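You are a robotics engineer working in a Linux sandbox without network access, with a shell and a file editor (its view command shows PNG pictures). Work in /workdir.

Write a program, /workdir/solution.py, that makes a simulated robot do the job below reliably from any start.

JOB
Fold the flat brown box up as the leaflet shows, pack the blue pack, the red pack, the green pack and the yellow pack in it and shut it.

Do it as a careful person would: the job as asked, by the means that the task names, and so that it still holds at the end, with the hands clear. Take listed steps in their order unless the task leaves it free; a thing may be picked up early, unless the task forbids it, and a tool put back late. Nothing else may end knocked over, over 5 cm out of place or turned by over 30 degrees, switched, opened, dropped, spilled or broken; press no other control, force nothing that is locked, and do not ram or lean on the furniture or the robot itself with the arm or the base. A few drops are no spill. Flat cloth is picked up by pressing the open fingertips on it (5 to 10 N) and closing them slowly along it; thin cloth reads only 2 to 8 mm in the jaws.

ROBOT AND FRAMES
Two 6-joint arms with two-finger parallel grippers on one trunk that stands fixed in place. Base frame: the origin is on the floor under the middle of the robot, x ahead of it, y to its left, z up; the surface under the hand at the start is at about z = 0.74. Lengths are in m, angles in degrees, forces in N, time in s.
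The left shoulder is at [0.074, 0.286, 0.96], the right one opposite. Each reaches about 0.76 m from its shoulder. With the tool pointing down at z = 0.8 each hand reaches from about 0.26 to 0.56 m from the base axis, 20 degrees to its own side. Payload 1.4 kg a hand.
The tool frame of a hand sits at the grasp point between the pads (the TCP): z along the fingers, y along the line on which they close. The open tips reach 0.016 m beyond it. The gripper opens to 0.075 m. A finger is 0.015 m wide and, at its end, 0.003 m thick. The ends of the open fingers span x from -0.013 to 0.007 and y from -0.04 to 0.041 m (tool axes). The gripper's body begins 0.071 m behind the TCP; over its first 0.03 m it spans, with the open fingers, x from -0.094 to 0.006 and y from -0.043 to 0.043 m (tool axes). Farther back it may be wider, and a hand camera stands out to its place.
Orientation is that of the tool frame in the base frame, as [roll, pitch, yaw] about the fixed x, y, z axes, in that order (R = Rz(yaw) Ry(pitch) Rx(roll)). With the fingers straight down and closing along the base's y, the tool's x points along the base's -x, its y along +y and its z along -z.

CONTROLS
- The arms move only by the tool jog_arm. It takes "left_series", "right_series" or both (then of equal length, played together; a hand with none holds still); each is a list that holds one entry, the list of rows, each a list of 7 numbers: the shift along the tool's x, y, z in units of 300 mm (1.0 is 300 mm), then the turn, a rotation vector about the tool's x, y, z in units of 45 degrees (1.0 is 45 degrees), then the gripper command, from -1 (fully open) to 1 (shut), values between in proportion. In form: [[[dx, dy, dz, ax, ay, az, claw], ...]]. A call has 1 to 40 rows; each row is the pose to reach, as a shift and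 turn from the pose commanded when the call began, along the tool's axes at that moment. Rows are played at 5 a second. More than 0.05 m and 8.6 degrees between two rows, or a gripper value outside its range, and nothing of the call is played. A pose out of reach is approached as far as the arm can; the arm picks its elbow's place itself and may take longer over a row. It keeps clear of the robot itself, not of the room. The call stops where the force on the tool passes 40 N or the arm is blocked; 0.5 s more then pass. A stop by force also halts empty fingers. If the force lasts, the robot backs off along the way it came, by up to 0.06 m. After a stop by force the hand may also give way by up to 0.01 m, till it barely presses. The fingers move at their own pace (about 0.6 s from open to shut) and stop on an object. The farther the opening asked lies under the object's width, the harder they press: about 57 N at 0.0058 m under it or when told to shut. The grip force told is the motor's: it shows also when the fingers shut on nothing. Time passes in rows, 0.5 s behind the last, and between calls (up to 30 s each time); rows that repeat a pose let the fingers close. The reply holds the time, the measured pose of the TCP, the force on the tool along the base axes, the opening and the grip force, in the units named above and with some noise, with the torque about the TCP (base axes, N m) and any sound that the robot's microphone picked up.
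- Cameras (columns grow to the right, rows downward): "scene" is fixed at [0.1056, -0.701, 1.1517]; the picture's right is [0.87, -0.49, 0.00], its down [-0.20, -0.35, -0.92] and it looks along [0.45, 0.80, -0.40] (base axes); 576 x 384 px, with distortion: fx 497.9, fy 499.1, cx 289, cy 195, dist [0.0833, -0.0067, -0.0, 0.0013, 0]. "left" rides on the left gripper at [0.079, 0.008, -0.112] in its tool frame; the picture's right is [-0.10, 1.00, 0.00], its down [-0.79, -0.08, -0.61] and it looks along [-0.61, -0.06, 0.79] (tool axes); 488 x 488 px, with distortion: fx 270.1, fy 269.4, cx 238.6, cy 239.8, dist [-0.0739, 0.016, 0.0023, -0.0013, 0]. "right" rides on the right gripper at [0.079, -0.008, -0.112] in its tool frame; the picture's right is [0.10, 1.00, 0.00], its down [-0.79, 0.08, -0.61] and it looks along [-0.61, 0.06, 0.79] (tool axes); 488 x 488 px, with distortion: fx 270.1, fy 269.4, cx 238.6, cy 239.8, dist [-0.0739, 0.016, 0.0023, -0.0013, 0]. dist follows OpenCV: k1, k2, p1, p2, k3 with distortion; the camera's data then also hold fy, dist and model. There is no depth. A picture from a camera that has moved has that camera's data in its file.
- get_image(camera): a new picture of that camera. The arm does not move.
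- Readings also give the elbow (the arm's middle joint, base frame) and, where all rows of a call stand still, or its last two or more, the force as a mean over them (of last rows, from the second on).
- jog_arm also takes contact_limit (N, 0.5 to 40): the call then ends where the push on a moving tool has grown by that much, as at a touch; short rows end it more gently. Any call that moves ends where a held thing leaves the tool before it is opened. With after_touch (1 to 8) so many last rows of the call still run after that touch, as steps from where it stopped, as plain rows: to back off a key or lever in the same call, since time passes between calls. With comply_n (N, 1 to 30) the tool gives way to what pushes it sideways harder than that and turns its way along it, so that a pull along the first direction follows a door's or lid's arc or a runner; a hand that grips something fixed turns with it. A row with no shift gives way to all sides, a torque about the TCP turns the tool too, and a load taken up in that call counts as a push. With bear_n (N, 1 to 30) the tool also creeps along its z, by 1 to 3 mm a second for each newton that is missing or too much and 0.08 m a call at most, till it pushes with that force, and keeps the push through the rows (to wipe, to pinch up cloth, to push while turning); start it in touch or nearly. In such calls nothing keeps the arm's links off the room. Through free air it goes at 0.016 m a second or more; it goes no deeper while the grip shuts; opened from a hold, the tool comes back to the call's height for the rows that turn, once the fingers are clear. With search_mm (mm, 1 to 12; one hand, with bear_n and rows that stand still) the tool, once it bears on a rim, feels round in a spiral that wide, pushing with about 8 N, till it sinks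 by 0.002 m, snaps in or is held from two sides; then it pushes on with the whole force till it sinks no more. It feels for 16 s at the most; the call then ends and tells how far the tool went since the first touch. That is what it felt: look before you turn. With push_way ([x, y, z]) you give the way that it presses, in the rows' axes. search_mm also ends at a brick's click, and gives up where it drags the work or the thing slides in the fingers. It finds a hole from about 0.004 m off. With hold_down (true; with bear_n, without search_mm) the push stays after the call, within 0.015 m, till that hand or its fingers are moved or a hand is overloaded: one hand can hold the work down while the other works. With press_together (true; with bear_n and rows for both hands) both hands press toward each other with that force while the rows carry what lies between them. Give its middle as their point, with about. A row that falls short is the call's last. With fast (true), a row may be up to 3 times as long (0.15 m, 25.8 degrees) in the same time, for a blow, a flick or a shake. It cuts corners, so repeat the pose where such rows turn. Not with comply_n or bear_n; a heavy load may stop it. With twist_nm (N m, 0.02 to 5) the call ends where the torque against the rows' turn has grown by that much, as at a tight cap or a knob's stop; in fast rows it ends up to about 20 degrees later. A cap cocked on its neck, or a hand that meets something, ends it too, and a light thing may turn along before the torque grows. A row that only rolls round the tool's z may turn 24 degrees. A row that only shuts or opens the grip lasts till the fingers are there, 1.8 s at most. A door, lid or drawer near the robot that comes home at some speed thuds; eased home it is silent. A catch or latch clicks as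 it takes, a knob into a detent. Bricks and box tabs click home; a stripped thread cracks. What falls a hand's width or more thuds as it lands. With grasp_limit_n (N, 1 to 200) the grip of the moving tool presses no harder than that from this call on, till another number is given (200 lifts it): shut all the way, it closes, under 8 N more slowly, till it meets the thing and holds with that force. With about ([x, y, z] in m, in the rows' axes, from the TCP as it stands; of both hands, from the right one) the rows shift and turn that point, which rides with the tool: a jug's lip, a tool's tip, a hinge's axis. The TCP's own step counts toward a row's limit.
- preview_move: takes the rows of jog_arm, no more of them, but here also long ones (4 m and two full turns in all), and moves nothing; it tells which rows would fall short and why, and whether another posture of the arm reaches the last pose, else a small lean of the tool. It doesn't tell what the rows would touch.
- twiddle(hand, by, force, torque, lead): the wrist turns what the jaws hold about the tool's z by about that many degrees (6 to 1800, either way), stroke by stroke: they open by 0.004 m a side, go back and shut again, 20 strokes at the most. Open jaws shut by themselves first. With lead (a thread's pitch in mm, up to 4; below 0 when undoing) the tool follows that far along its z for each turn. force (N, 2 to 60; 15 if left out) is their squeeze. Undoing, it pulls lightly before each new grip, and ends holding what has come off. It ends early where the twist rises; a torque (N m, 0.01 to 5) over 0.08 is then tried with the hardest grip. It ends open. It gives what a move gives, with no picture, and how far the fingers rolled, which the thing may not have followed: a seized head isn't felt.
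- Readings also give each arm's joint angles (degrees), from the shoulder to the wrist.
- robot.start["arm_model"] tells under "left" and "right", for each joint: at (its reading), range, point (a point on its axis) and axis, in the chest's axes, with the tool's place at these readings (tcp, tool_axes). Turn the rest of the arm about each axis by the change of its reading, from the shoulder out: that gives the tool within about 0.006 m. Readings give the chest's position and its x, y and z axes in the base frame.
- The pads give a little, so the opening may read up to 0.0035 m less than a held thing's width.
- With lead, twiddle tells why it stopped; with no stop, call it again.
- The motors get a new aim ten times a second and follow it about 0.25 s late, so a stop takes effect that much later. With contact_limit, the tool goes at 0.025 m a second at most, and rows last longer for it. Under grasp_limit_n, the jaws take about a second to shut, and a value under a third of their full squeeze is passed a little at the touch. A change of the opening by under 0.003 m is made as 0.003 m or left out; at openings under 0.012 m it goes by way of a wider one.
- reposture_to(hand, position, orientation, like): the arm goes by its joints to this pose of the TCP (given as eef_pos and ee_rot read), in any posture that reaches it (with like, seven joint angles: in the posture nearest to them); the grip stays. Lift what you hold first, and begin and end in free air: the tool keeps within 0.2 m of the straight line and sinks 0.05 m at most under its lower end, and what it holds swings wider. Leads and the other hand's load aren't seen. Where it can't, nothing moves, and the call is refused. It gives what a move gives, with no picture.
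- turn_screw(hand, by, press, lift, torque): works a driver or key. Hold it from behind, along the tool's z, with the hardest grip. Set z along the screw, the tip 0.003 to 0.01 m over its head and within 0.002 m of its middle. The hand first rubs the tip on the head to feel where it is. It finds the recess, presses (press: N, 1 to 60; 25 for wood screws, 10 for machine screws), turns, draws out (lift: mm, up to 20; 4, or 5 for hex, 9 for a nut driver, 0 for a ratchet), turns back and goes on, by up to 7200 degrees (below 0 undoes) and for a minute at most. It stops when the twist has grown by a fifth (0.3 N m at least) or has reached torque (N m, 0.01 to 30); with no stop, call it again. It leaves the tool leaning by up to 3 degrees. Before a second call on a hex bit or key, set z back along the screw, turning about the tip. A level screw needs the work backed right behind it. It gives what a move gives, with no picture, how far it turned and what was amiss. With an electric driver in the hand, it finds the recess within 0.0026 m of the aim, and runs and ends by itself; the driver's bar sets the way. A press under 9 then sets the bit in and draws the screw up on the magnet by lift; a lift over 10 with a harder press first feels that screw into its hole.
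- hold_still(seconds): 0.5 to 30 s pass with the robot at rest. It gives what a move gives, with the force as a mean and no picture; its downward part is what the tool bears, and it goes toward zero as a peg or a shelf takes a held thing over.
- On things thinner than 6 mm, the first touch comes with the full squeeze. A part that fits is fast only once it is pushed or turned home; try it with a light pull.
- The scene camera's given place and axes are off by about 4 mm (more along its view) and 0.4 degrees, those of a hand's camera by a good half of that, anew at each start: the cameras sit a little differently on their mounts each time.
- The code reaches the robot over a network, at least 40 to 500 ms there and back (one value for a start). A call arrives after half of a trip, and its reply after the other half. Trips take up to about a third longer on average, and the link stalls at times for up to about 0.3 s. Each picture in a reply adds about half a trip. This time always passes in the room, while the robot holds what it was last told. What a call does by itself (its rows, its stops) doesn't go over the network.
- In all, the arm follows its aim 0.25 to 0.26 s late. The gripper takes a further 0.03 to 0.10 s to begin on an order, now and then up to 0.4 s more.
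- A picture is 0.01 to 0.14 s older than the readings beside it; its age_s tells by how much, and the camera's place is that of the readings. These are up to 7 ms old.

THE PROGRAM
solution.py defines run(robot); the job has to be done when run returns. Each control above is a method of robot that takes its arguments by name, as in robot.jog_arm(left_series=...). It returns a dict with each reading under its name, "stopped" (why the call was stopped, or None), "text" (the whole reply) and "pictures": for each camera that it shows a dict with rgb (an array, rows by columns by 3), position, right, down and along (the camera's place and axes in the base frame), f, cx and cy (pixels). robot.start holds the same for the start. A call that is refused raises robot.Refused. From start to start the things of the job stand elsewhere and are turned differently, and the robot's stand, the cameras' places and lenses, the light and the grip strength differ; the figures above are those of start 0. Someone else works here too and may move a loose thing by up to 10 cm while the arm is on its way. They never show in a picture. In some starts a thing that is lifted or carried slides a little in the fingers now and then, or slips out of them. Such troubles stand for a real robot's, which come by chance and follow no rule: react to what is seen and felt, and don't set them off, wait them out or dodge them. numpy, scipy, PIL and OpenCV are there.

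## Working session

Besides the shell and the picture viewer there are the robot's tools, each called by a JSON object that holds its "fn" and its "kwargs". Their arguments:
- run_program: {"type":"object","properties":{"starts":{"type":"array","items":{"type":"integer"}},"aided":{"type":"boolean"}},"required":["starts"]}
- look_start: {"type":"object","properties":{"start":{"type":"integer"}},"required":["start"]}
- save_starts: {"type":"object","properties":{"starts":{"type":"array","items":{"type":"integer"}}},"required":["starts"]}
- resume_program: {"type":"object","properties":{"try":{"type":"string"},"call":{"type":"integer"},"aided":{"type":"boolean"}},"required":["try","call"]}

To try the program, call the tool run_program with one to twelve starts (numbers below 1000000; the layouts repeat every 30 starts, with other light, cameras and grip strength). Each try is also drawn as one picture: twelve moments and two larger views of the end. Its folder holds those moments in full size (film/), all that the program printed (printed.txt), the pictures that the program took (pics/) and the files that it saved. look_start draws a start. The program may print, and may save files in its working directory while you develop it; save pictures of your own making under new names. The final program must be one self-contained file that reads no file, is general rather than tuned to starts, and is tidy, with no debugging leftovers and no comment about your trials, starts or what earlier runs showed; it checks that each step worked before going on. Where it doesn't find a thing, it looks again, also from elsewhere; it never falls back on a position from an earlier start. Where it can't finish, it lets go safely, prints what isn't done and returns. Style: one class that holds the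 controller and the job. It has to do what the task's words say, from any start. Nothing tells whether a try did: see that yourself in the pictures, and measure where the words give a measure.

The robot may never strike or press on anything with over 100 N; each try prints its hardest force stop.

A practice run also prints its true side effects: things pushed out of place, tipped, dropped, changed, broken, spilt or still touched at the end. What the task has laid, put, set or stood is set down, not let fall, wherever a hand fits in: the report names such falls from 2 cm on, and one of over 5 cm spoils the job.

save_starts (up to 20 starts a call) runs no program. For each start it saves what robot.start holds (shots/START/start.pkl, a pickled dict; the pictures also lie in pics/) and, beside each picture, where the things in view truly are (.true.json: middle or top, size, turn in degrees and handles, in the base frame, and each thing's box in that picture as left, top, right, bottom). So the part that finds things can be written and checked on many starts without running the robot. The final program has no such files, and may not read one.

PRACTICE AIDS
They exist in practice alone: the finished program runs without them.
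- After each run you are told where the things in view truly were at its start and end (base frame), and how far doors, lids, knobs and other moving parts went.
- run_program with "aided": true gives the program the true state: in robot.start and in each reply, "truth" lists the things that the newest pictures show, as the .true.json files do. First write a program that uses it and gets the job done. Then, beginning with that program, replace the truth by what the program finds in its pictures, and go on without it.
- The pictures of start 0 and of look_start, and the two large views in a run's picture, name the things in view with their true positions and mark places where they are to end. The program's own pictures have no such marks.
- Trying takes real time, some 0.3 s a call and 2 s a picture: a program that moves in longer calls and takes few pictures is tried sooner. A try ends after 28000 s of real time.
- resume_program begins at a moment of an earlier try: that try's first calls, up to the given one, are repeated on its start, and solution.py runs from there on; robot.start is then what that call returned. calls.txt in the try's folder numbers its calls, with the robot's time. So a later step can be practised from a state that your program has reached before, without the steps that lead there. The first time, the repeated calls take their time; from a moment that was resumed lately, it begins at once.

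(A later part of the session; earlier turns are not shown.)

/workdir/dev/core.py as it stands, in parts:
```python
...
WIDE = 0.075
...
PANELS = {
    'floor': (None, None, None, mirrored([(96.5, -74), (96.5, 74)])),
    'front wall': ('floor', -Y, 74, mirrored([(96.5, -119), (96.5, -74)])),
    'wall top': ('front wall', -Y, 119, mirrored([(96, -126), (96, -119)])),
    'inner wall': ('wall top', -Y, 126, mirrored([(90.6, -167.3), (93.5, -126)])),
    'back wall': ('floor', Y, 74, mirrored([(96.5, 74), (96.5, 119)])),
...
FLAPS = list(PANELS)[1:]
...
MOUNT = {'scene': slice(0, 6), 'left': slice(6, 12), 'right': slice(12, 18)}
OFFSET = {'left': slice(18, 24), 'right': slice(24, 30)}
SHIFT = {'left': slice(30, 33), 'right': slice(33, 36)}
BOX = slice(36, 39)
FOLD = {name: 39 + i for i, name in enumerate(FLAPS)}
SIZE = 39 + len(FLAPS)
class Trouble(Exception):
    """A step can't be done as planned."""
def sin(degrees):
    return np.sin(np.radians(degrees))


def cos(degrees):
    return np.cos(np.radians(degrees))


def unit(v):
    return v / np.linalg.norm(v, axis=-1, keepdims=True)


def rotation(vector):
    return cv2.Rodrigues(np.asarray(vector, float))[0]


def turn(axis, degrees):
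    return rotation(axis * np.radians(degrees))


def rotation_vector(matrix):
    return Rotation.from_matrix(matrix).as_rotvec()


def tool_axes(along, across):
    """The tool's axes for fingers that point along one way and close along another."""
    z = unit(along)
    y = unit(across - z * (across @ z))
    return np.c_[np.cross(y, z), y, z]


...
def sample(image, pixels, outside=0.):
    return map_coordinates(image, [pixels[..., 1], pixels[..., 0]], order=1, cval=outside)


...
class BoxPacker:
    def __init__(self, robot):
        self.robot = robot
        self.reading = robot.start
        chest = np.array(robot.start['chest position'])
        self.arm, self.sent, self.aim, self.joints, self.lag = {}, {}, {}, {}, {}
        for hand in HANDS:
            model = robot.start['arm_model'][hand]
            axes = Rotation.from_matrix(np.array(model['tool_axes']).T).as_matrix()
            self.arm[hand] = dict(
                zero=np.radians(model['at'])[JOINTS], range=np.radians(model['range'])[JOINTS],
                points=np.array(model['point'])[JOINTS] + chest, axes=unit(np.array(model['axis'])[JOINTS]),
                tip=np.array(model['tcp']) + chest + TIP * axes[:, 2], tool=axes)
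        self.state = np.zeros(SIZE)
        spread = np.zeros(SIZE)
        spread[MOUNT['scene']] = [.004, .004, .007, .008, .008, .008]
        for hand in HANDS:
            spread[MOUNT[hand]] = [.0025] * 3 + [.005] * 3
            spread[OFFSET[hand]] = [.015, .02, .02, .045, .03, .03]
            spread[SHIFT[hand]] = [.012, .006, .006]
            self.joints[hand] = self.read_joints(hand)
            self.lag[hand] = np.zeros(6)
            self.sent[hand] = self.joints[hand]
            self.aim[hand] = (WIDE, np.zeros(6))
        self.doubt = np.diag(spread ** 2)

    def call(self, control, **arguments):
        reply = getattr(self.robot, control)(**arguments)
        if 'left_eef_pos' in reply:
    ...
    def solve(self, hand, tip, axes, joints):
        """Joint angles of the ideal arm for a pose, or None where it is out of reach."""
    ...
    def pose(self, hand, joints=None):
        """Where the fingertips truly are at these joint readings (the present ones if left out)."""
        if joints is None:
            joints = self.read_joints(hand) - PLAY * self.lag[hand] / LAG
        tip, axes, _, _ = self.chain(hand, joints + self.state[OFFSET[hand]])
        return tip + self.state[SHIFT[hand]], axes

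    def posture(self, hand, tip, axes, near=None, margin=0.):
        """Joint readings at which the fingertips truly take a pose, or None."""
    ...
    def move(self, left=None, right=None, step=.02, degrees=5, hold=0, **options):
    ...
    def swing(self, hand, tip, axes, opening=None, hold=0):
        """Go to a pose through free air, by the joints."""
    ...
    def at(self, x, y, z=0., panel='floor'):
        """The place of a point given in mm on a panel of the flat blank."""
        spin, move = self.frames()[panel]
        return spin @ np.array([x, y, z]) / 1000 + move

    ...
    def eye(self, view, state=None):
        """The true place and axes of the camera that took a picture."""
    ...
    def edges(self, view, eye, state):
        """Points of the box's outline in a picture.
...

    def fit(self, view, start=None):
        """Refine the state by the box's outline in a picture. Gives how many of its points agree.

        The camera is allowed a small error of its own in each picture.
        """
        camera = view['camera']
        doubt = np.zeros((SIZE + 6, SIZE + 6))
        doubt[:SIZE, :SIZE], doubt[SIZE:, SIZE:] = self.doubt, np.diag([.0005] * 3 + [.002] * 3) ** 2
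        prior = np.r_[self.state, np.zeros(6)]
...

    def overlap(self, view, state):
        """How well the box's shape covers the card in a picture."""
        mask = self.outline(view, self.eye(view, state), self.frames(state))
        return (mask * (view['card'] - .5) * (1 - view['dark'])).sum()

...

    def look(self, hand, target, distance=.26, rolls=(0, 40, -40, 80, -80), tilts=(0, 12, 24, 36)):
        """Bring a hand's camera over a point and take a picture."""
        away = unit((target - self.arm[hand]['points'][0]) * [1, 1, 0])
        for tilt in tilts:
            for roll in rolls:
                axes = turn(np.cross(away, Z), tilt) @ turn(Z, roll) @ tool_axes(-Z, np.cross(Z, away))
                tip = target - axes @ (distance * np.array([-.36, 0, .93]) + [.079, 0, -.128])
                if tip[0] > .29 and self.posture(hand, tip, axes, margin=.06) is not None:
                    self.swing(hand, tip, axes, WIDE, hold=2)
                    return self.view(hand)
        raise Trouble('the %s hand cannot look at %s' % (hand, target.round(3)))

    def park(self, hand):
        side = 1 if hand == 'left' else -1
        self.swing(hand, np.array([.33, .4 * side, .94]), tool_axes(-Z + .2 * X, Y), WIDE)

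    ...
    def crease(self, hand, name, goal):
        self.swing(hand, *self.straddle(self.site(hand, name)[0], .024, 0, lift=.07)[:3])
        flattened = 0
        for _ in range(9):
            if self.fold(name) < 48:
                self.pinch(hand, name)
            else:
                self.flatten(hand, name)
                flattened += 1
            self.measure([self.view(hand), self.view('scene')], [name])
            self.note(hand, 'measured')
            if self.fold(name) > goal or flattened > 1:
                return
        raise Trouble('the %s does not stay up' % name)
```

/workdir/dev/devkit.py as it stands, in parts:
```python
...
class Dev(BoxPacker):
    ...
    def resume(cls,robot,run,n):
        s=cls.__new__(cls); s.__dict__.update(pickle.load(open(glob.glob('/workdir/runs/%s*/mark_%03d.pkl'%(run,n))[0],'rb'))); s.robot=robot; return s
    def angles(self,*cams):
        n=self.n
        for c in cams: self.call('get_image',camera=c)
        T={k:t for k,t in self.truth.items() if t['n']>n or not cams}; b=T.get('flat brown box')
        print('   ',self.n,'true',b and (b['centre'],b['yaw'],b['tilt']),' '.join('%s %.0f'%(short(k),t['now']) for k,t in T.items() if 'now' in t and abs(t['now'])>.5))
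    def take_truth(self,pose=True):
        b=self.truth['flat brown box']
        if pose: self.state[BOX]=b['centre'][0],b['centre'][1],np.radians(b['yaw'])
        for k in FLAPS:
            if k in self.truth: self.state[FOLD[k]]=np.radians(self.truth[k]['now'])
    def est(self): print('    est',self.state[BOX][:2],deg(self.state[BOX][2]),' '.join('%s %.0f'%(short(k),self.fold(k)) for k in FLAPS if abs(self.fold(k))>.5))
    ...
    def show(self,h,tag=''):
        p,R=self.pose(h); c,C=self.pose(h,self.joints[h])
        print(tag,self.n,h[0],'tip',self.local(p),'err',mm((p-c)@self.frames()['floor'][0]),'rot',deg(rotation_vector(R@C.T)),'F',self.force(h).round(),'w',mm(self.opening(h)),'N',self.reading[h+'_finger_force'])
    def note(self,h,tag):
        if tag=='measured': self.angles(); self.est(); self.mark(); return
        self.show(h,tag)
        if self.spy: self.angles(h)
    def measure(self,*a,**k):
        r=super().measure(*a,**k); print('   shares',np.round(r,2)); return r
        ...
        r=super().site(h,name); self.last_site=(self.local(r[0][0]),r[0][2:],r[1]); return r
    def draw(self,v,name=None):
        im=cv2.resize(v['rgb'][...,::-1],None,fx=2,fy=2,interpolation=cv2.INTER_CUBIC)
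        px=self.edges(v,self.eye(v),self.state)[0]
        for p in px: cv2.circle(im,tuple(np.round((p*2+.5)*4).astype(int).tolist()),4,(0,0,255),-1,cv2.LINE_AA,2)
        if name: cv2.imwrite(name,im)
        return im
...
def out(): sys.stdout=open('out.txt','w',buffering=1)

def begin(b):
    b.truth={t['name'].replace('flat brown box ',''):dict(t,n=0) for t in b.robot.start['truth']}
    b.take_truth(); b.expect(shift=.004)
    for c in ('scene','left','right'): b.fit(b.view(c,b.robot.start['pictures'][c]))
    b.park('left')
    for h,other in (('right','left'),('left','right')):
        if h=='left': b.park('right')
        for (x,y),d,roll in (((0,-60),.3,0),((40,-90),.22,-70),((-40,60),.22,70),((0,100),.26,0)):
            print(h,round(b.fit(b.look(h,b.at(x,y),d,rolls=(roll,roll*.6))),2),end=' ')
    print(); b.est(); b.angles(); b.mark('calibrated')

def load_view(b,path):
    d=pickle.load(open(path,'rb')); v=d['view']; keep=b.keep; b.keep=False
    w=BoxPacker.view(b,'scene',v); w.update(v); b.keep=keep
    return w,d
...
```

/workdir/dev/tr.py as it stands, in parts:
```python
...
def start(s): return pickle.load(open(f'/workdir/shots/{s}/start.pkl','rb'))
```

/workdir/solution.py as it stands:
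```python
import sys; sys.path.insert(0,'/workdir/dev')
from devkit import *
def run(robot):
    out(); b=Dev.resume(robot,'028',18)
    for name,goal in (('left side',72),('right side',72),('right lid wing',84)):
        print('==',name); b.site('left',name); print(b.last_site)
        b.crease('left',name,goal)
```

View /workdir/v/a.png

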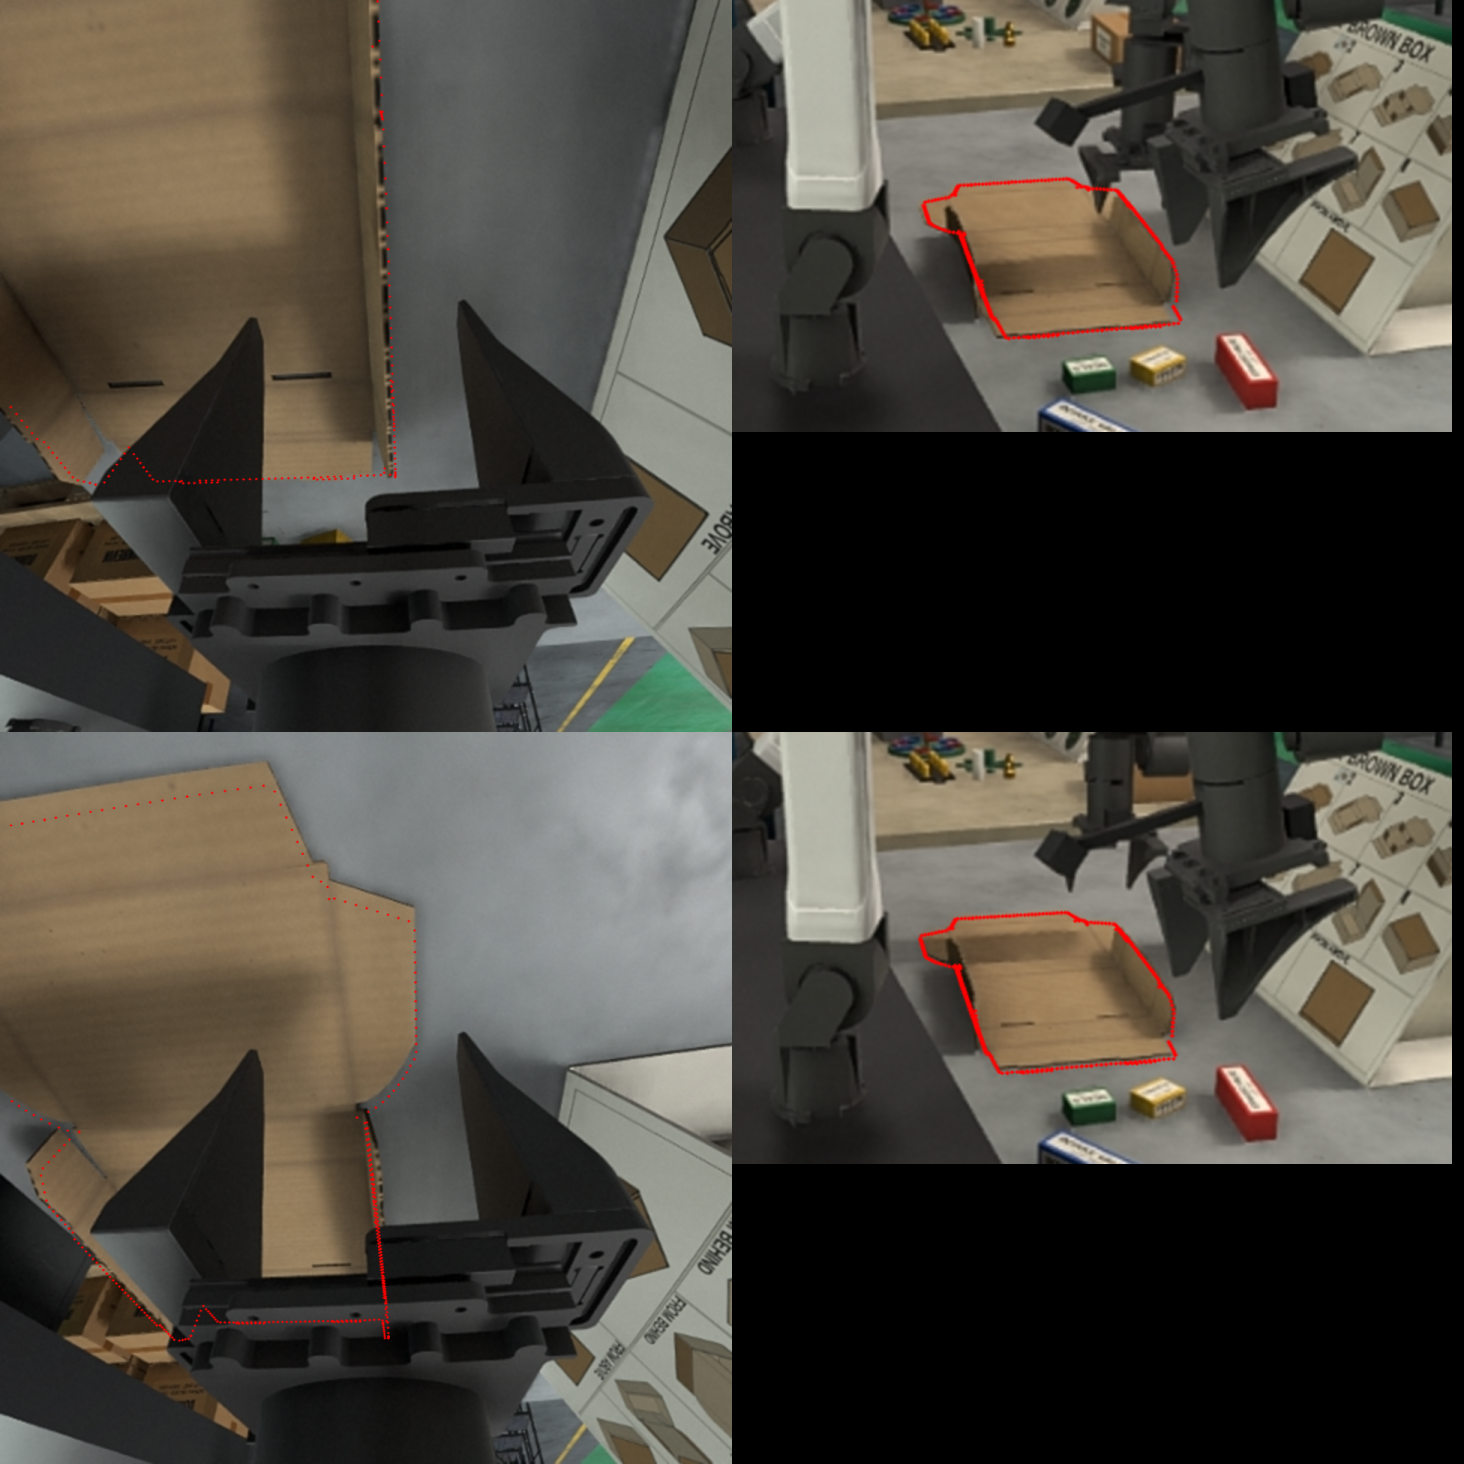

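```bash
cd /workdir && python3 - <<'E'
s=open('dev/core.py').read()
a=s.index("    def fit(self, view"); b=s.index("    def overlap(")
s=s[:a]+'''    def twists(self, view):
        """How the camera of a picture shifts and turns with each part of the state."""
        place, axes = self.eye(view)
        twists = np.zeros((6, SIZE))
        for part in (MOUNT, OFFSET, SHIFT):
            for i in range(SIZE)[part.get(view['camera'], slice(0))]:
                other = self.eye(view, self.state + np.eye(SIZE)[i] * 1e-5)
                twists[:, i] = np.r_[other[0] - place, rotation_vector(other[1] @ axes.T)] * 1e5
        return twists

    def seek_edge(self, view, pixels, normal, reach):
        """How far along their normals the card's edge lies from these pixels, and where it was found."""
        offsets = np.arange(-reach - 1, reach + 1.1, .5)
        line = pixels[:, None] + offsets[:, None] * normal[:, None]
        level = sample(view['greyness'], line, np.nan)
        rise = np.nan_to_num(level[:, 2:] - level[:, :-2])
        line, offsets = line[:, 1:-1], offsets[1:-1]
        valid = sample(view['card'], line - 3 * normal[:, None]) * (1 - sample(view['dark'], line, 1))
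        score = rise * valid / (1 + (offsets / reach) ** 2)
        rows, best = np.arange(len(pixels)), score[:, 1:-1].argmax(1) + 1
        a, b, c = (rise[rows, best + i] for i in (-1, 0, 1))
        miss = offsets[best] + np.clip(.25 * (a - c) / np.minimum(a - 2 * b + c, -1e-6), -.5, .5)
        return miss, score[rows, best] > .05

    def fit(self, views, start=None):
        """Refine the state by the box's outline in pictures.

        Each picture's camera is allowed a small error of its own. Gives, for each picture,
        the share of the outline that agrees, and the new state and doubt.
        """
        size = SIZE + 6 * len(views)
        doubt = np.diag(np.r_[np.zeros(SIZE), np.tile([.0007] * 3 + [.003] * 3, len(views))] ** 2)
        doubt[:SIZE, :SIZE] = self.doubt
        prior = np.pad(self.state, (0, size - SIZE))
        state = prior.copy() if start is None else np.pad(start, (0, size - SIZE))
        twists = [np.c_[self.twists(view), np.eye(6, size - SIZE, 6 * i)] for i, view in enumerate(views)]
        for wide in (30, 20, 13, 8, 5, 3, 3):
            parts = []
            for i, view in enumerate(views):
                reach = max(3, wide * .4) if view['camera'] == 'scene' else wide
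                (place, axes), own_error = self.eye(view, state), state[SIZE + 6 * i:]
                pixels, normal, by_camera, own = self.edges(
                    view, (place + own_error[:3], rotation(own_error[3:6]) @ axes), state)
                noise = np.hypot(.7, .0007 * np.linalg.norm(by_camera[:, :3], axis=1)) * max(1, reach / 5)
                parts.append((by_camera @ twists[i] + np.pad(own, ((0, 0), (0, size - SIZE))),
                              *self.seek_edge(view, pixels, normal, reach), noise,
                              np.full(len(own), .4 + reach / 5), sample(view['dark'], pixels, 1) < .5,
                              np.full(len(own), i)))
            slopes, miss, found, noise, slack, visible, source = map(np.concatenate, zip(*parts))
            step = np.zeros(size)
            for _ in range(4):
                weighted = slopes.T * found / noise ** 2 / (1 + ((miss - slopes @ step) / slack) ** 2)
                after = np.linalg.solve(np.eye(size) + doubt @ weighted @ slopes, doubt)
                step = prior - state + after @ weighted @ (miss + slopes @ (state - prior))
            state = state + step
        agreed = found & (np.abs(miss - slopes @ step) < 1.3)
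        shares = [agreed[source == i].sum() / max(visible[source == i].sum(), 40) for i in range(len(views))]
        return shares, state[:SIZE], (after + after.T)[:SIZE, :SIZE] / 2

'''+s[b:]
a=s.index("    def measure("); b=s.index("    def look(")
s=s[:a]+'''    def measure(self, views, names=(), shift=.008, span=(-10, 110)):
        """Find the box and the angles of the named flaps anew. Gives how well the pictures agree."""
        spread = np.zeros(SIZE)
        spread[BOX] = shift, shift, shift / .12
        for name in FLAPS:
            spread[FOLD[name]] = np.radians(10 if name in names else 3 if name in self.bent else 0)
        self.doubt, found = np.diag(spread ** 2), self.state
        for _ in range(2):
            for name in names:
                trials = np.tile(found, (25, 1))
                trials[:, FOLD[name]] = np.radians(np.linspace(*span, 25))
                found = max(trials, key=lambda trial: sum(self.overlap(view, trial) for view in views))
                self.state[FOLD[name]] = found[FOLD[name]]
            shares, found, _ = self.fit(views, found)
        self.state = found
        return shares

'''+s[b:]
s=s.replace("        self.doubt = np.diag(spread ** 2)\n\n    def call","        self.doubt = np.diag(spread ** 2)\n        self.bent = set()\n\n    def call")
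s=s.replace("        flattened = 0\n","        flattened = 0\n        self.bent |= {name} | {flap for flap in FLAPS if PANELS[flap][0] == name}\n")
open('dev/core.py','w').write(s)
s=open('dev/devkit.py').read()
s=s.replace("s.robot=robot; return s","s.robot=robot; s.__dict__.setdefault('bent',set()); return s")
s=s.replace("    def draw(","""    def learn(self,v):
        sh,st,d=self.fit([v])
        if sh[0]>.55: self.state,self.doubt=st,d
        return sh[0]
    def draw(""").replace("b.fit(b.view(c,","b.learn(b.view(c,").replace("b.fit(b.look(","b.learn(b.look(")
open('dev/devkit.py','w').write(s)
E
cat > /tmp/a.py <<'E'
import sys; sys.path.insert(0,'/workdir/dev')
from devkit import *
b=Dev.resume(None,'028',18)
for n in (25,31,43,50,56,68,74,86,93,99,105,117):
    name='left side' if n<45 else 'right side' if n<88 else 'right lid wing'
    b.bent|={name}|{f for f in FLAPS if PANELS[f][0]==name}
    V=[load_view(b,glob.glob('/workdir/runs/034*/view_%03d_*'%k)[0]) for k in (n-1,n)]
    t=time.time(); b.measure([v for v,d in V],[name]); b.truth=V[1][1]['truth']; b.angles(); b.est()
print(time.time()-t)
E
python3 /tmp/a.py
```

```text
   shares [0.77 0.98]
    18 true ([0.408, 0.094, 0.742], -2.0, 0) LS 27
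    est [0.4023 0.0962] -1.3 LS 24 LFE -1 LBE 3
   shares [0.92 1.01]
    18 true ([0.405, 0.094, 0.742], -2.0, 0) LS 67 LFE -1 LBE -1
    est [0.3996 0.0972] -1.5 LS 69 LFE -1 LBE 2
   shares [0.92 0.97]
    18 true ([0.406, 0.094, 0.742], -2.0, 0) LS 86 LFE -8 LBE -8
    est [0.3996 0.0971] -1.4 LS 87 LFE -7 LBE -4
   shares [0.94 1.  ]
    18 true ([0.4, 0.093, 0.742], -2.0, 0) LS 86 LFE -8 LBE -8 RS 25
    est [0.3988 0.0919] -1.8 LS 87 LFE -8 LBE -6 RS 24 RBE 1
   shares [0.96 0.97]
    18 true ([0.402, 0.092, 0.742], -2.0, 0) LS 86 LFE -8 LBE -8 RS 64
    est [0.4012 0.0915] -1.5 LS 87 LFE -7 LBE -6 RS 64
   shares [0.95 0.97]
    18 true ([0.386, 0.095, 0.742], -5.0, 0) LS 86 LFE -8 LBE -8 RS 30 RBE 1
    est [0.384  0.0945] -5.2 LS 87 LFE -8 LBE -7 RS 29 RBE 1
   shares [0.93 0.95]
    18 true ([0.385, 0.094, 0.742], -5.0, 0) LS 86 LFE -8 LBE -8 RS 70 RFE -1 RBE -1
    est [0.3836 0.0933] -5.2 LS 86 LFE -8 LBE -6 RS 70 RFE -1 RBE -1
   shares [0.9  0.93]
    18 true ([0.373, 0.095, 0.742], -7.0, 0) LS 85 LFE -8 LBE -8 RS 80 RFE -1 RBE -1
    est [0.3725 0.0959] -6.7 LS 87 LFE -7 LBE -8 RS 81 RFE -1 RBE -1
   shares [0.59 0.97]
    18 true ([0.374, 0.095, 0.742], -7.0, 0) LS 85 LFE -8 LBE -8 RS 80 RFE -1 RBE -1
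    est [0.3736 0.096 ] -7.1 LS 87 LFE -9 LBE -8 RS 80 RFE -1 RBE -1 RLW 1
   shares [0.58 0.98]
    18 true ([0.373, 0.095, 0.742], -7.0, 0) LS 85 LFE -8 LBE -8 RS 80 RFE -1 RLW 21 RBE -1
    est [0.3725 0.0955] -7.3 LS 87 LFE -10 LBE -8 RS 79 RFE -1 RBE -1 RLW 20
   shares [0.56 0.95]
    18 true ([0.375, 0.094, 0.742], -8.0, 0) LS 85 LFE -8 LBE -8 RS 80 RFE -1 RLW 70 RBE -1
    est [0.3733 0.0953] -7.6 LS 88 LFE -10 LBE -8 RS 79 RFE -1 RBE -1 RLW 70
   shares [0.68 0.9 ]
    18 true ([0.375, 0.094, 0.742], -8.0, 0) LS 85 LFE -8 LBE -8 RS 80 RFE -1 RLW 101 RBE -1
    est [0.3732 0.0953] -7.6 LS 87 LFE -10 LBE -7 RS 79 RFE -1 RBE -1 RLW 102
0.6368241310119629
```

```bash
cd /workdir && grep -il drag runs/*/solution.py | tr '\n' ' '; for r in 008 009 010; do echo == $r; cat runs/$r*/solution.py | cut -c1-200 | head -30; (cat runs/$r*/out.txt runs/$r*/printed.txt 2>/dev/null) | cut -c1-170 | head -14; done
```

```text
== 008
import sys; sys.path.insert(0,'/workdir/dev')
from lib import *
def run(robot):
    sys.stdout=open('out.txt','w',buffering=1)
    b=Bot(robot); b.angles()
    B,RB,yaw=boxframe(b)
    Rr=tool(70,35,60); Rl=tool(0,30,-90)
    b.go(left=T(B(-.16,.04,.12),Rl,1),right=T(B(0,-.12,.12),Rr,1))
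    b.go(left=T(B(-.16,.03,.02),Rl,1),right=T(B(0.02,-.055,.02),Rr,1),hold=2); b.show('left'); b.show('right')
    for z in (0,-.01,-.02,-.03):
        b.go(left=T(B(-.16,.03,max(z,-.01)),Rl,1),right=T(B(0.02,-.055,z),Rr,1),hold=2,step=.005); b.show('left'); b.show('right')
    b.pic('left')
    for x in (.15,.14,.13,.12):
        b.go(left=T(B(-x,.03,-.006),Rl,1),hold=2,step=.005); b.show('left')
    b.angles('left','right')
    for z in (0.005,.015,.025):
        b.go(left=T(B(-.12,.03,z),Rl,1),hold=2,step=.005); b.show('left'); b.angles('left')
    for x in (.105,.09,.075,.06):
        b.go(left=T(B(-x,.03,.025),Rl,1),hold=2,step=.005); b.show('left'); b.angles('left')
        b.go(left=T(B(-.15,.03,.025),Rl,1),hold=2,step=.01); b.angles('left')
    b.save()
    1 box ([0.476, 0.093, 0.741], -10.0, 0) {}
 3 left p [0.3175 0.1483 0.7764] p-cmd mm [ 1.9 -2.   2.5] rot [-0.7  0.4 -0.3] F [0.35 0.04 0.74] open 0.0
 3 right p [0.4787 0.0215 0.7764] p-cmd mm [-4.3 -5.2  3.3] rot [0.1 0.9 0.3] F [-1.93 -1.3   0.3 ] open 0.0
 4 left p [0.3186 0.1467 0.757 ] p-cmd mm [ 3.  -3.6  3.1] rot [-0.8  0.3 -0.3] F [ 0.31 -0.17  0.89] open 0.0
 4 right p [0.4822 0.0241 0.7614] p-cmd mm [-0.8 -2.6  8.3] rot [0.5 0.4 0.3] F [-0.86 -0.86  0.61] open 0.0
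 5 left p [0.3178 0.1474 0.7492] p-cmd mm [ 2.2 -2.9  5.3] rot [-0.4  0.2 -0.4] F [-1.02 -0.35  3.48] open 0.0
 5 right p [0.4832 0.0251 0.7527] p-cmd mm [ 0.2 -1.6  9.6] rot [0.6 0.2 0.4] F [-0.69 -0.92  0.28] open 0.0
 6 left p [0.3178 0.1475 0.7492] p-cmd mm [ 2.2 -2.8  5.3] rot [-0.4  0.1 -0.4] F [-1.66 -0.52  3.97] open 0.0
 6 right p [0.4856 0.0271 0.7502] p-cmd mm [ 2.6  0.4 17.1] rot [ 1.1 -0.4  0.2] F [-2.23 -1.98  3.61] open 0.0
 7 left p [0.3179 0.1475 0.7492] p-cmd mm [ 2.3 -2.8  5.3] rot [-0.4  0.1 -0.4] F [-1.66 -0.39  3.65] open 0.0
 7 right p [0.4908 0.031  0.7492] p-cmd mm [ 7.8  4.3 26.1] rot [ 1.9 -1.4  0.1] F [-2.85 -2.69  6.62] open 0.0
 9 left p [0.3229 0.1495 0.7493] p-cmd mm [-2.6  0.9  1.4] rot [-0.3 -0.1  0.2] F [-1.48  0.42  1.38] open 0.0
 10 left p [0.3336 0.147  0.7509] p-cmd mm [-1.7  0.1  3. ] rot [-0.4 -0.7  0.3] F [-0.78  0.32  0.86] open 0.0
 11 left p [0.345 0.145 0.752] p-cmd mm [-0.2 -0.1  4.1] rot [-0.4 -1.   0.4] F [-1.23  0.37  1.  ] open 0.0
== 009
import sys; sys.path.insert(0,'/workdir/dev')
from lib import *
def run(robot):
    sys.stdout=open('out.txt','w',buffering=1)
    b=Bot2(robot); b.angles()
    B,RB,yaw=boxframe(b)
    Rr=tool(70,30,60); Rl=tool(yaw,25,-90+yaw)
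    b.mv(left=(B(-.16,.04,.12),Rl,1),right=(B(0,-.12,.12),Rr,1))
    b.mv(left=(B(-.152,.03,.01),Rl,1),right=(B(0.02,-.055,.01),Rr,1),hold=2); b.show('left'); b.show('right')
    b.mv(left=(B(-.152,.03,-.005),None,1,[0,0,-1]),right=(B(0.02,-.055,-.003),None,1,[0,0,-1]),hold=2,step=.005); b.show('left'); b.show('right')
    for f in (4,8): b.mv(right=(None,None,1,[0,0,-f]),hold=2); b.show('right')
    b.pic('left')
    for x,f in ((.147,.5),(.142,1),(.142,2),(.142,3)):
        b.mv(left=(B(-x,.03,-.005),Rl,1,RB@[f,0,-1]),hold=2,step=.005); b.show('left')
    b.angles('left','right')
    for z,f in ((-.005,3),(0,3),(.005,2),(.015,1),(.025,0)):
        b.mv(left=(B(-.142+max(z,0)*.7,.03,z),Rl,1,RB@[f,0,.3]),hold=2,step=.005); b.show('left'); b.angles('left')
    for x in (.105,.09,.075,.06):
        b.mv(left=(B(-x,.03,.022),Rl,1,[0,0,0]),hold=2,step=.005); b.show('left'); b.angles('left')
        b.mv(left=(B(-.15,.03,.022),Rl,1),hold=2,step=.01); b.angles('left')
    b.save()
    1 box ([0.476, 0.093, 0.741], -10.0, 0) {}
 3 l tip [0.3272 0.152  0.7465] err [-4.3  3.  -3.5] rot [0.4 0.6 0.2] F [ 0.2 -0.1  0.7] dq [ 0.2  0.6  0.5 -0.8  0.8  0.3]
 3 r tip [0.4854 0.0341 0.7488] err [-0.7 -1.3 -1.2] rot [-0.   0.2 -0.1] F [-2.1 -1.5  0.3] dq [ 0.5  1.2 -1.3 -0.5  0.8  0.6]
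 4 l tip [0.3257 0.1544 0.735 ] err [-5.8  5.4  0. ] rot [1.2 0.5 0.3] F [-3.5 -0.1  8.2] dq [-0.1  1.8  0.5 -1.5 -0.5  0.2]
 4 r tip [0.4833 0.0321 0.7385] err [-2.9 -3.3  1.5] rot [-0.4  0.5 -0.4] F [-0.2 -0.9  2.8] dq [ 0.4  2.1  0.5 -0.8  0.7  0.4]
 5 r tip [0.4828 0.0315 0.7379] err [-3.4 -3.8  0.9] rot [-0.6  0.6 -0.5] F [-0.6 -1.5  6.5] dq [0.4 3.2 1.  0.4 1.2 0.2]
 6 r tip [0.4828 0.0304 0.7372] err [-3.4 -5.   0.2] rot [-0.9  0.5 -0.6] F [-0.9 -1.9 11.6] dq [0.4 4.7 1.6 2.1 1.7 0.1]
 8 l tip [0.3265 0.1545 0.7352] err [-9.9  6.5  0.2] rot [ 2.2  1.3 -0.3] F [-7.8  1.3 10.8] dq [-1.2  1.9 -1.4 -2.3 -1.7 -1. ]
 9 l tip [0.3269 0.1547 0.7356] err [-14.4   7.5   0.6] rot [ 2.6  2.1 -0.7] F [-10.2   0.7  13.7] dq [-1.6  2.4 -1.7 -3.8 -1.4 -1.1]
 10 l tip [0.3272 0.1547 0.7357] err [-14.2   7.5   0.7] rot [ 2.8  2.3 -0.6] F [-12.1   1.5  14. ] dq [-1.5  2.1 -1.6 -5.6 -1.  -1.3]
 11 l tip [0.3274 0.1545 0.7355] err [-14.    7.3   0.5] rot [ 2.8  2.2 -0.5] F [-12.6   1.5  14.8] dq [-1.6  2.  -1.9 -6.8 -0.7 -1.5]
    13 box ([0.476, 0.093, 0.741], -10.0, 0) {}
 14 l tip [0.357  0.1373 0.7441] err [15.7 -9.9  9.1] rot [-1.7 -3.1 -0.2] F [-4.5  0.5  5.2] dq [-0.3  0.9 -0.6 -0.7 -0.1 -0.8]
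    15 box ([0.476, 0.093, 0.741], -10.0, 0) {}
== 010
import sys; sys.path.insert(0,'/workdir/dev')
from lib import *
def run(robot):
    sys.stdout=open('out.txt','w',buffering=1)
    b=Bot2(robot); b.angles()
    B,RB,yaw=boxframe(b)
    Rr=tool(70,30,60); Rl=tool(yaw,8,-90+yaw)
    b.mv(left=(B(-.16,.04,.12),Rl,1),right=(B(0,-.12,.12),Rr,1))
    b.mv(left=(B(-.146,.03,.01),Rl,1),right=(B(0.02,-.055,.01),Rr,1),hold=2); b.show('left'); b.show('right')
    b.mv(right=(B(0.02,-.055,-.001),None,1,[0,0,-8]),hold=2,step=.005); b.show('right')
    for z in np.arange(.004,-.008,-.0015):
        b.mv(left=(B(-.146,.03,z),),hold=2); b.show('left')
        if b.F('left')[2]>2: break
    b.pic('left'); z+=.0005
    for x,f in ((.143,0),(.141,1),(.141,2),(.141,3),(.141,4)):
        b.mv(left=(B(-x,.03,z),Rl,1,RB@[f,0,0]),hold=2,step=.005); b.show('left')
    b.angles('left','right')
    for dz,f in ((.002,4),(.005,3.5),(.01,3),(.015,2),(.025,1)):
        b.mv(left=(B(-.141+dz*dz/.09,.03,z+dz),Rl,1,RB@[f,0,.3]),hold=2,step=.005); b.show('left'); b.angles('left')
    for x in (.12,.105,.09,.075,.06):
        b.mv(left=(B(-x,.03,.022),Rl,1,[0,0,0]),hold=2,step=.005); b.show('left'); b.angles('left')
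        b.mv(left=(B(-.15,.03,.022),Rl,1),hold=2,step=.01); b.angles('left')
    b.save()
    1 box ([0.476, 0.093, 0.741], -10.0, 0) {}
 3 l tip [0.3332 0.1499 0.7473] err [-4.2  2.  -2.7] rot [ 0.3  0.6 -0.2] F [ 0.1 -0.1  0.7] dq [ 0.2  0.8  0.4 -0.5 -0.3  0.7]
 3 r tip [0.4855 0.0339 0.749 ] err [-0.6 -1.5 -1. ] rot [-0.1  0.  -0.1] F [-2.1 -1.5  0.3] dq [ 0.4  1.3 -1.4 -0.4  0.6  0.7]
 4 r tip [0.4813 0.0291 0.7374] err [-4.9 -6.3 -1.6] rot [-1.3  0.9 -0.3] F [-0.8 -2.5 11.7] dq [0.4 4.5 2.  1.2 1.6 0.5]
 5 l tip [0.3345 0.1491 0.7416] err [-3.   1.2 -2.4] rot [ 0.2  0.5 -0.1] F [ 0.1 -0.1  0.7] dq [ 0.3  0.8  0.5 -0.5 -0.3  0.7]
 6 l tip [0.3343 0.1489 0.7404] err [-3.2  1.  -2.1] rot [ 0.2  0.5 -0.2] F [-0.   0.4  0.8] dq [ 0.2  0.9  0.6 -0.6 -0.3  0.7]
 7 l tip [0.3342 0.1488 0.7391] err [-3.3  0.9 -1.9] rot [ 0.2  0.5 -0.2] F [ 0.  -0.1  0.8] dq [ 0.2  0.9  0.6 -0.7 -0.3  0.7]
 8 l tip [0.3344 0.1484 0.7378] err [-3.1  0.5 -1.7] rot [ 0.2  0.5 -0.2] F [-0.2  0.1  1.3] dq [ 0.2  1.   0.7 -0.7 -0.3  0.7]
 9 l tip [0.3339 0.1487 0.7366] err [-3.6  0.8 -1.4] rot [ 0.2  0.5 -0.2] F [0.1 0.1 2.1] dq [ 0.2  1.1  0.7 -0.9 -0.3  0.7]
 11 l tip [0.3397 0.146  0.738 ] err [-0.6 -1.4 -0.5] rot [ 0.   0.2 -0. ] F [-1.1  0.4  0.7] dq [-0.5  0.8 -0.6  0.4 -0.5 -0.9]
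 12 l tip [0.3407 0.1455 0.7379] err [-1.6 -1.5 -0.6] rot [ 0.   0.2 -0.2] F [-2.   0.8  0.5] dq [-0.7  0.9 -1.2 -0.7 -0.2 -1.1]
 13 l tip [0.3412 0.1455 0.7381] err [-1.1 -1.5 -0.4] rot [ 0.2  0.3 -0.3] F [-3.3  1.   1. ] dq [-0.7  0.6 -1.2 -2.4  0.2 -1.2]
 14 l tip [0.3419 0.1461 0.738 ] err [-0.4 -0.9 -0.5] rot [ 0.2  0.3 -0.3] F [-3.5  0.9  0.3] dq [-0.8  0.5 -1.4 -3.6  0.7 -1.3]
 15 l tip [0.3638 0.1332 0.7438] err [ 21.4 -13.8   5.3] rot [-2.4 -3.5 -0.7] F [-2.7  0.9  0.8] dq [-0.4  0.3 -0.4 -1.6  1.  -0.6]
```

```bash
cd /workdir && cat >> dev/core.py <<'E'

    # ---------------------------------------------------------------- work with two hands

    def stance(self, hand, places, along, across, leans=(0, 10, 20, 30)):
        """Tool axes near the wanted ones with which a hand reaches all the places."""
        away = unit((places[0] - self.arm[hand]['points'][0]) * [1, 1, 0])
        for lean in leans:
            for way in across:
                axes = tool_axes(turn(np.cross(away, Z), lean) @ along, way)
                if all(self.posture(hand, place, axes, margin=.1) is not None for place in places):
                    return axes
        raise Trouble('the %s hand does not reach %s' % (hand, places[0].round(3)))

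    def pin(self, hand, spot, toward, press=20):
        """Hold the box on the table with the open fingertips, the hand leaning off the work."""
        place, toward = self.at(*spot, 3), self.way(toward)
        across = np.cross(toward, Z)
        axes = self.stance(hand, [place, place + .07 * Z], sin(25) * toward - cos(25) * Z, (across, -across), (0,))
        self.swing(hand, place + .07 * Z, axes, WIDE)
        self.move(**{hand: [(place + Z * lift,) for lift in (.03, .012, .008, .005, .002)] + [
            (place + Z * .002, None, None, -press * Z)]}, hold=1)

    def rise(self, hand, height=.08):
        tip = self.pose(hand, self.joints[hand])[0]
        self.move(**{hand: [(tip, None, None, np.zeros(3)), (tip + Z * height,)]})

    def fold_ear(self, hand, name, angle=160):
        """Sweep an ear round its crease with the shut fingertips."""
        side, (_, end, crease, _) = PANELS[name][0], PANELS[name]
        outward = PANELS[side][1]
        hinge = self.at(*(outward * 123 + end * crease + Z * 1.5), side)
        inward, ahead = -self.way(outward), self.way(end)
        path = []
        for bend in np.linspace(-25, angle, 16):
            path.append(hinge + .032 * (cos(bend) * ahead + sin(bend) * inward)
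                        - .005 * (cos(bend) * inward - sin(bend) * ahead))
        across = np.cross(Z, ahead)
        axes = self.stance(hand, [path[0] + .05 * Z] + path[::3], -Z, (-across, across))
        self.swing(hand, path[0] + .05 * Z, axes, 0)
        self.move(**{hand: [(path[0] + .03 * Z,)] + [(place,) for place in path]}, step=.01, hold=12)
        self.note(hand, 'swept')
        self.move(**{hand: [(place,) for place in path[-2:5:-1]] + [(path[6] + .06 * Z,)]})
E
cat > solution.py <<'E'
import sys; sys.path.insert(0,'/workdir/dev')
from devkit import *
def run(robot):
    out()
    if robot.start['t']<50:
        b=Dev.resume(robot,'028',18); h='left'
        for press,d,a in ((5,[.03,0,0],0),(10,[.03,0,0],0),(20,[0,-.03,0],0),(10,[0,0,0],15),(4,[0,0,0],-15),(10,[-.03,.03,0],0)):
            p=b.at(0,60,3); axes=b.stance(h,[p],-Z,(b.way(X),-b.way(X)))
            b.swing(h,p+.04*Z,axes,WIDE); b.move(left=[(p+Z*z,) for z in (.012,.006,.002,0)]+[(p,None,None,-press*Z)],hold=1); b.show(h,'down')
            d=np.array(d); F=-press*Z+(unit(d)*press*.55 if d.any() else 0); T=Z*np.sign(a)*press*.55*.037
            b.move(left=[(p,axes,None,np.r_[F,T]),(p+d,turn(Z,a)@axes)],step=.005,degrees=2,hold=2); b.show(h,'moved %s %s %s'%(press,d,a))
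            b.rise(h,.06); V=[b.view(h),b.view('scene')]; b.take_truth(); b.measure(V); b.angles(); b.est()
        return
    b=Dev.resume(robot,'034',86); b.state[:36]=Dev.resume(robot,'028',18).state[:36]; b.take_truth()
    b.bent={n for n in FLAPS if 'side' in n or 'ear' in n}
    b.measure([b.look('left',b.at(0,0),.3),b.view('scene')]); b.est()
    for h,holder,end,sg in (('right','left','front',1),('left','right','back',-1)):
        b.park(h)
        b.pin(holder,(0,50*sg),-Y*sg); b.show(holder,'pin')
        for side in ('left','right'):
            name='%s %s ear'%(side,end)
            b.fold_ear(h,name)
            b.measure([b.view(h),b.view('scene')],[name]); b.note(h,'measured')
        b.rise(holder)
E
```

```text
(no output)
```

{"fn": "resume_program", "kwargs": {"try": "028_start14", "call": 18, "aided": true}}

```text
start 14: the program ran to its end; ended at 84 s after 36 calls; force stops 0; side effects: none; picture: runs/035_start14/film.png
truly, at the start (base frame, m): flat brown box middle [0.405, 0.094, 0.741], turned -2.0 degrees; blue pack middle [0.277, -0.298, 0.755], turned -61.0 degrees; flat brown box inside top [0.405, 0.095, 0.743], turned -2.0 degrees; red pack middle [0.456, -0.223, 0.754], turned 81.0 degrees; green pack middle [0.317, -0.181, 0.75], turned 179.0 degrees; yellow pack middle [0.385, -0.183, 0.749], turned 22.0 degrees; flat brown box left side middle [0.285, 0.097, 0.741], turned to 0.0 degrees (shut 90.0, open 0.0); flat brown box left front ear middle [0.282, -0.002, 0.741], turned to -0.0 degrees (shut 90.0, open 0.0); flat brown box left back ear middle [0.289, 0.194, 0.741], turned to 0.0 degrees (shut 90.0, open 0.0); flat brown box front wall middle [0.402, -0.003, 0.741], turned to -0.0 degrees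 (shut 90.0, open 0.0); flat brown box wall top middle [0.401, -0.029, 0.741], turned to -0.0 degrees (shut 90.0, open 0.0); flat brown box inner wall middle [0.4, -0.054, 0.741], turned to 0.0 degrees (shut 90.0, open 0.0); flat brown box back wall middle [0.408, 0.19, 0.741], turned to -0.0 degrees (shut 90.0, open 0.0); flat brown box left lid wing middle [0.302, 0.288, 0.741], turned to 0.0 degrees (shut 90.0, open 0.0); flat brown box right side middle [0.524, 0.09, 0.741], turned to 0.0 degrees (shut 90.0, open 0.0); flat brown box right front ear middle [0.52, -0.009, 0.741], turned to -0.0 degrees (shut 90.0, open 0.0)
truly, at the end (base frame, m): flat brown box middle [0.433, 0.079, 0.742], turned -3.0 degrees; blue pack middle [0.277, -0.298, 0.755], turned -61.0 degrees; flat brown box inside top [0.433, 0.081, 0.743], turned -3.0 degrees; red pack middle [0.456, -0.223, 0.754], turned 81.0 degrees; green pack middle [0.317, -0.181, 0.75], turned 179.0 degrees; yellow pack middle [0.385, -0.183, 0.749], turned 22.0 degrees; flat brown box back wall middle [0.437, 0.176, 0.742], turned to 0.0 degrees (shut 90.0, open 0.0); flat brown box left back ear middle [0.319, 0.181, 0.742], turned to 0.1 degrees (shut 90.0, open 0.0); flat brown box lid middle [0.441, 0.267, 0.742], turned to -0.0 degrees (shut 90.0, open 0.0); flat brown box right back ear middle [0.556, 0.17, 0.742], turned to 0.1 degrees (shut 90.0, open 0.0); flat brown box left side middle [0.314, 0.085, 0.742], turned to 0.1 degrees (shut 90.0, open 0.0); flat brown box right side middle [0.552, 0.074, 0.742], turned to 0.1 degrees (shut 90.0, open 0.0); flat brown box front wall middle [0.429, -0.017, 0.742], turned to 0.1 degrees (shut 90.0, open 0.0); flat brown box left lid wing middle [0.333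, 0.275, 0.742], turned to 0.0 degrees (shut 90.0, open 0.0); flat brown box right lid wing middle [0.551, 0.265, 0.742], turned to 0.0 degrees (shut 90.0, open 0.0); flat brown box wall top middle [0.427, -0.043, 0.742], turned to 0.0 degrees (shut 90.0, open 0.0)
truly, parts that move: flat brown box left side turns from 90 (shut) to 0 (open) degrees: 0 at the start, 0 to 0.1 on the way, 0.1 at the end; flat brown box left front ear turns from 90 (shut) to 0 (open) degrees: -0 at the start, -0 to -0 on the way, -0 at the end; flat brown box left back ear turns from 90 (shut) to 0 (open) degrees: 0 at the start, 0 to 0.1 on the way, 0.1 at the end; flat brown box front wall turns from 90 (shut) to 0 (open) degrees: -0 at the start, -0 to 0.1 on the way, 0.1 at the end; flat brown box wall top turns from 90 (shut) to 0 (open) degrees: -0 at the start, -0 to -0 on the way, 0 at the end; flat brown box inner wall turns from 90 (shut) to 0 (open) degrees: 0 at the start, 0 to 0 on the way, 0 at the end; flat brown box back wall turns from 90 (shut) to 0 (open) degrees: -0 at the start, -0 to 0.1 on the way, 0 at the end; flat brown box left lid wing turns from 90 (shut) to 0 (open) degrees: 0 at the start, 0 to 0 on the way, 0 at the end
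```

{"fn": "resume_program", "kwargs": {"try": "034_start14", "call": 86, "aided": true}}

```text
start 14: the program crashed; ended at 208 s after 24 calls; force stops 0; side effects: kit box is still touched; kit box left back ear is still touched; picture: runs/036_start14/film.png
truly, at the start (base frame, m): flat brown box middle [0.405, 0.094, 0.741], turned -2.0 degrees; blue pack middle [0.277, -0.298, 0.755], turned -61.0 degrees; flat brown box inside top [0.405, 0.095, 0.743], turned -2.0 degrees; red pack middle [0.456, -0.223, 0.754], turned 81.0 degrees; green pack middle [0.317, -0.181, 0.75], turned 179.0 degrees; yellow pack middle [0.385, -0.183, 0.749], turned 22.0 degrees; flat brown box left side middle [0.285, 0.097, 0.741], turned to 0.0 degrees (shut 90.0, open 0.0); flat brown box left front ear middle [0.282, -0.002, 0.741], turned to -0.0 degrees (shut 90.0, open 0.0); flat brown box left back ear middle [0.289, 0.194, 0.741], turned to 0.0 degrees (shut 90.0, open 0.0); flat brown box front wall middle [0.402, -0.003, 0.741], turned to -0.0 degrees (shut 90.0, open 0.0); flat brown box wall top middle [0.401, -0.029, 0.741], turned to -0.0 degrees (shut 90.0, open 0.0); flat brown box inner wall middle [0.4, -0.054, 0.741], turned to 0.0 degrees (shut 90.0, open 0.0); flat brown box back wall middle [0.408, 0.19, 0.741], turned to -0.0 degrees (shut 90.0, open 0.0); flat brown box left lid wing middle [0.302, 0.288, 0.741], turned to 0.0 degrees (shut 90.0, open 0.0); flat brown box right side middle [0.524, 0.09, 0.741], turned to 0.0 degrees (shut 90.0, open 0.0); flat brown box right front ear middle [0.52, -0.009, 0.741], turned to -0.0 degrees (shut 90.0, open 0.0)
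truly, at the end (base frame, m): flat brown box middle [0.374, 0.094, 0.741], turned -7.0 degrees; blue pack middle [0.277, -0.298, 0.755], turned -61.0 degrees; flat brown box inside top [0.375, 0.096, 0.743], turned -7.0 degrees; red pack middle [0.456, -0.223, 0.754], turned 81.0 degrees; green pack middle [0.317, -0.181, 0.75], turned 179.0 degrees; yellow pack middle [0.385, -0.183, 0.749], turned 22.0 degrees; flat brown box left back ear middle [0.293, 0.201, 0.764], turned to -4.0 degrees (shut 90.0, open 0.0); flat brown box front wall middle [0.362, -0.002, 0.742], turned to 1.0 degrees (shut 90.0, open 0.0); flat brown box wall top middle [0.359, -0.028, 0.742], turned to 0.6 degrees (shut 90.0, open 0.0); flat brown box inner wall middle [0.356, -0.053, 0.744], turned to 1.2 degrees (shut 90.0, open 0.0); flat brown box left front ear middle [0.27, 0.007, 0.764], turned to 0.6 degrees (shut 90.0, open 0.0); flat brown box left lid wing middle [0.29, 0.297, 0.742], turned to 0.0 degrees (shut 90.0, open 0.0); flat brown box left side middle [0.282, 0.106, 0.764], turned to 99.6 degrees (shut 90.0, open 0.0); flat brown box back wall middle [0.386, 0.19, 0.742], turned to 0.0 degrees (shut 90.0, open 0.0); flat brown box right front ear middle [0.462, -0.017, 0.764], turned to -0.6 degrees (shut 90.0, open 0.0); flat brown box right side middle [0.474, 0.081, 0.764], turned to 80.0 degrees (shut 90.0, open 0.0)
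truly, parts that move: flat brown box left side turns from 90 (shut) to 0 (open) degrees: 0 at the start, 0 to 147.4 on the way, 99.6 at the end; flat brown box left front ear turns from 90 (shut) to 0 (open) degrees: -0 at the start, -25.6 to 13.1 on the way, 0.6 at the end; flat brown box left back ear turns from 90 (shut) to 0 (open) degrees: 0 at the start, -26 to 0 on the way, -4 at the end; flat brown box front wall turns from 90 (shut) to 0 (open) degrees: -0 at the start, -0.7 to 1 on the way, 1 at the end; flat brown box wall top turns from 90 (shut) to 0 (open) degrees: -0 at the start, -0 to 0.6 on the way, 0.6 at the end; flat brown box inner wall turns from 90 (shut) to 0 (open) degrees: 0 at the start, 0 to 1.2 on the way, 1.2 at the end; flat brown box back wall turns from 90 (shut) to 0 (open) degrees: -0 at the start, -0 to 0.2 on the way, 0 at the end; flat brown box left lid wing turns from 90 (shut) to 0 (open) degrees: 0 at the start, 0 to 0 on the way, 0 at the end
Traceback (most recent call last):
  File "solution.py", line 22, in run
    b.fold_ear(h,name)
    ~~~~~~~~~~^^^^^^^^
  File "/workdir/dev/core.py", line 660, in fold_ear
    self.move(**{hand: [(path[0] + .03 * Z,)] + [(place,) for place in path]}, step=.01, hold=12)
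    ~~~~~~~~~^^^^^^^^^^^^^^^^^^^^^^^^^^^^^^^^^^^^^^^^^^^^^^^^^^^^^^^^^^^^^^^^^^^^^^^^^^^^^^^^^^^^
  File "/workdir/dev/core.py", line 257, in move
    return self.play({hand: self.plan(hand, way, counts) for hand, way in ways.items()}, hold, **options)
           ~~~~~~~~~^^^^^^^^^^^^^^^^^^^^^^^^^^^^^^^^^^^^^^^^^^^^^^^^^^^^^^^^^^^^^^^^^^^^^^^^^^^^^^^^^^^^^
  File "/workdir/dev/core.py", line 297, in play
    raise Trouble('a move was cut short: %s' % (reply['stopped'] or 'out of reach'))
core.Trouble: a move was cut short: out of reach
```

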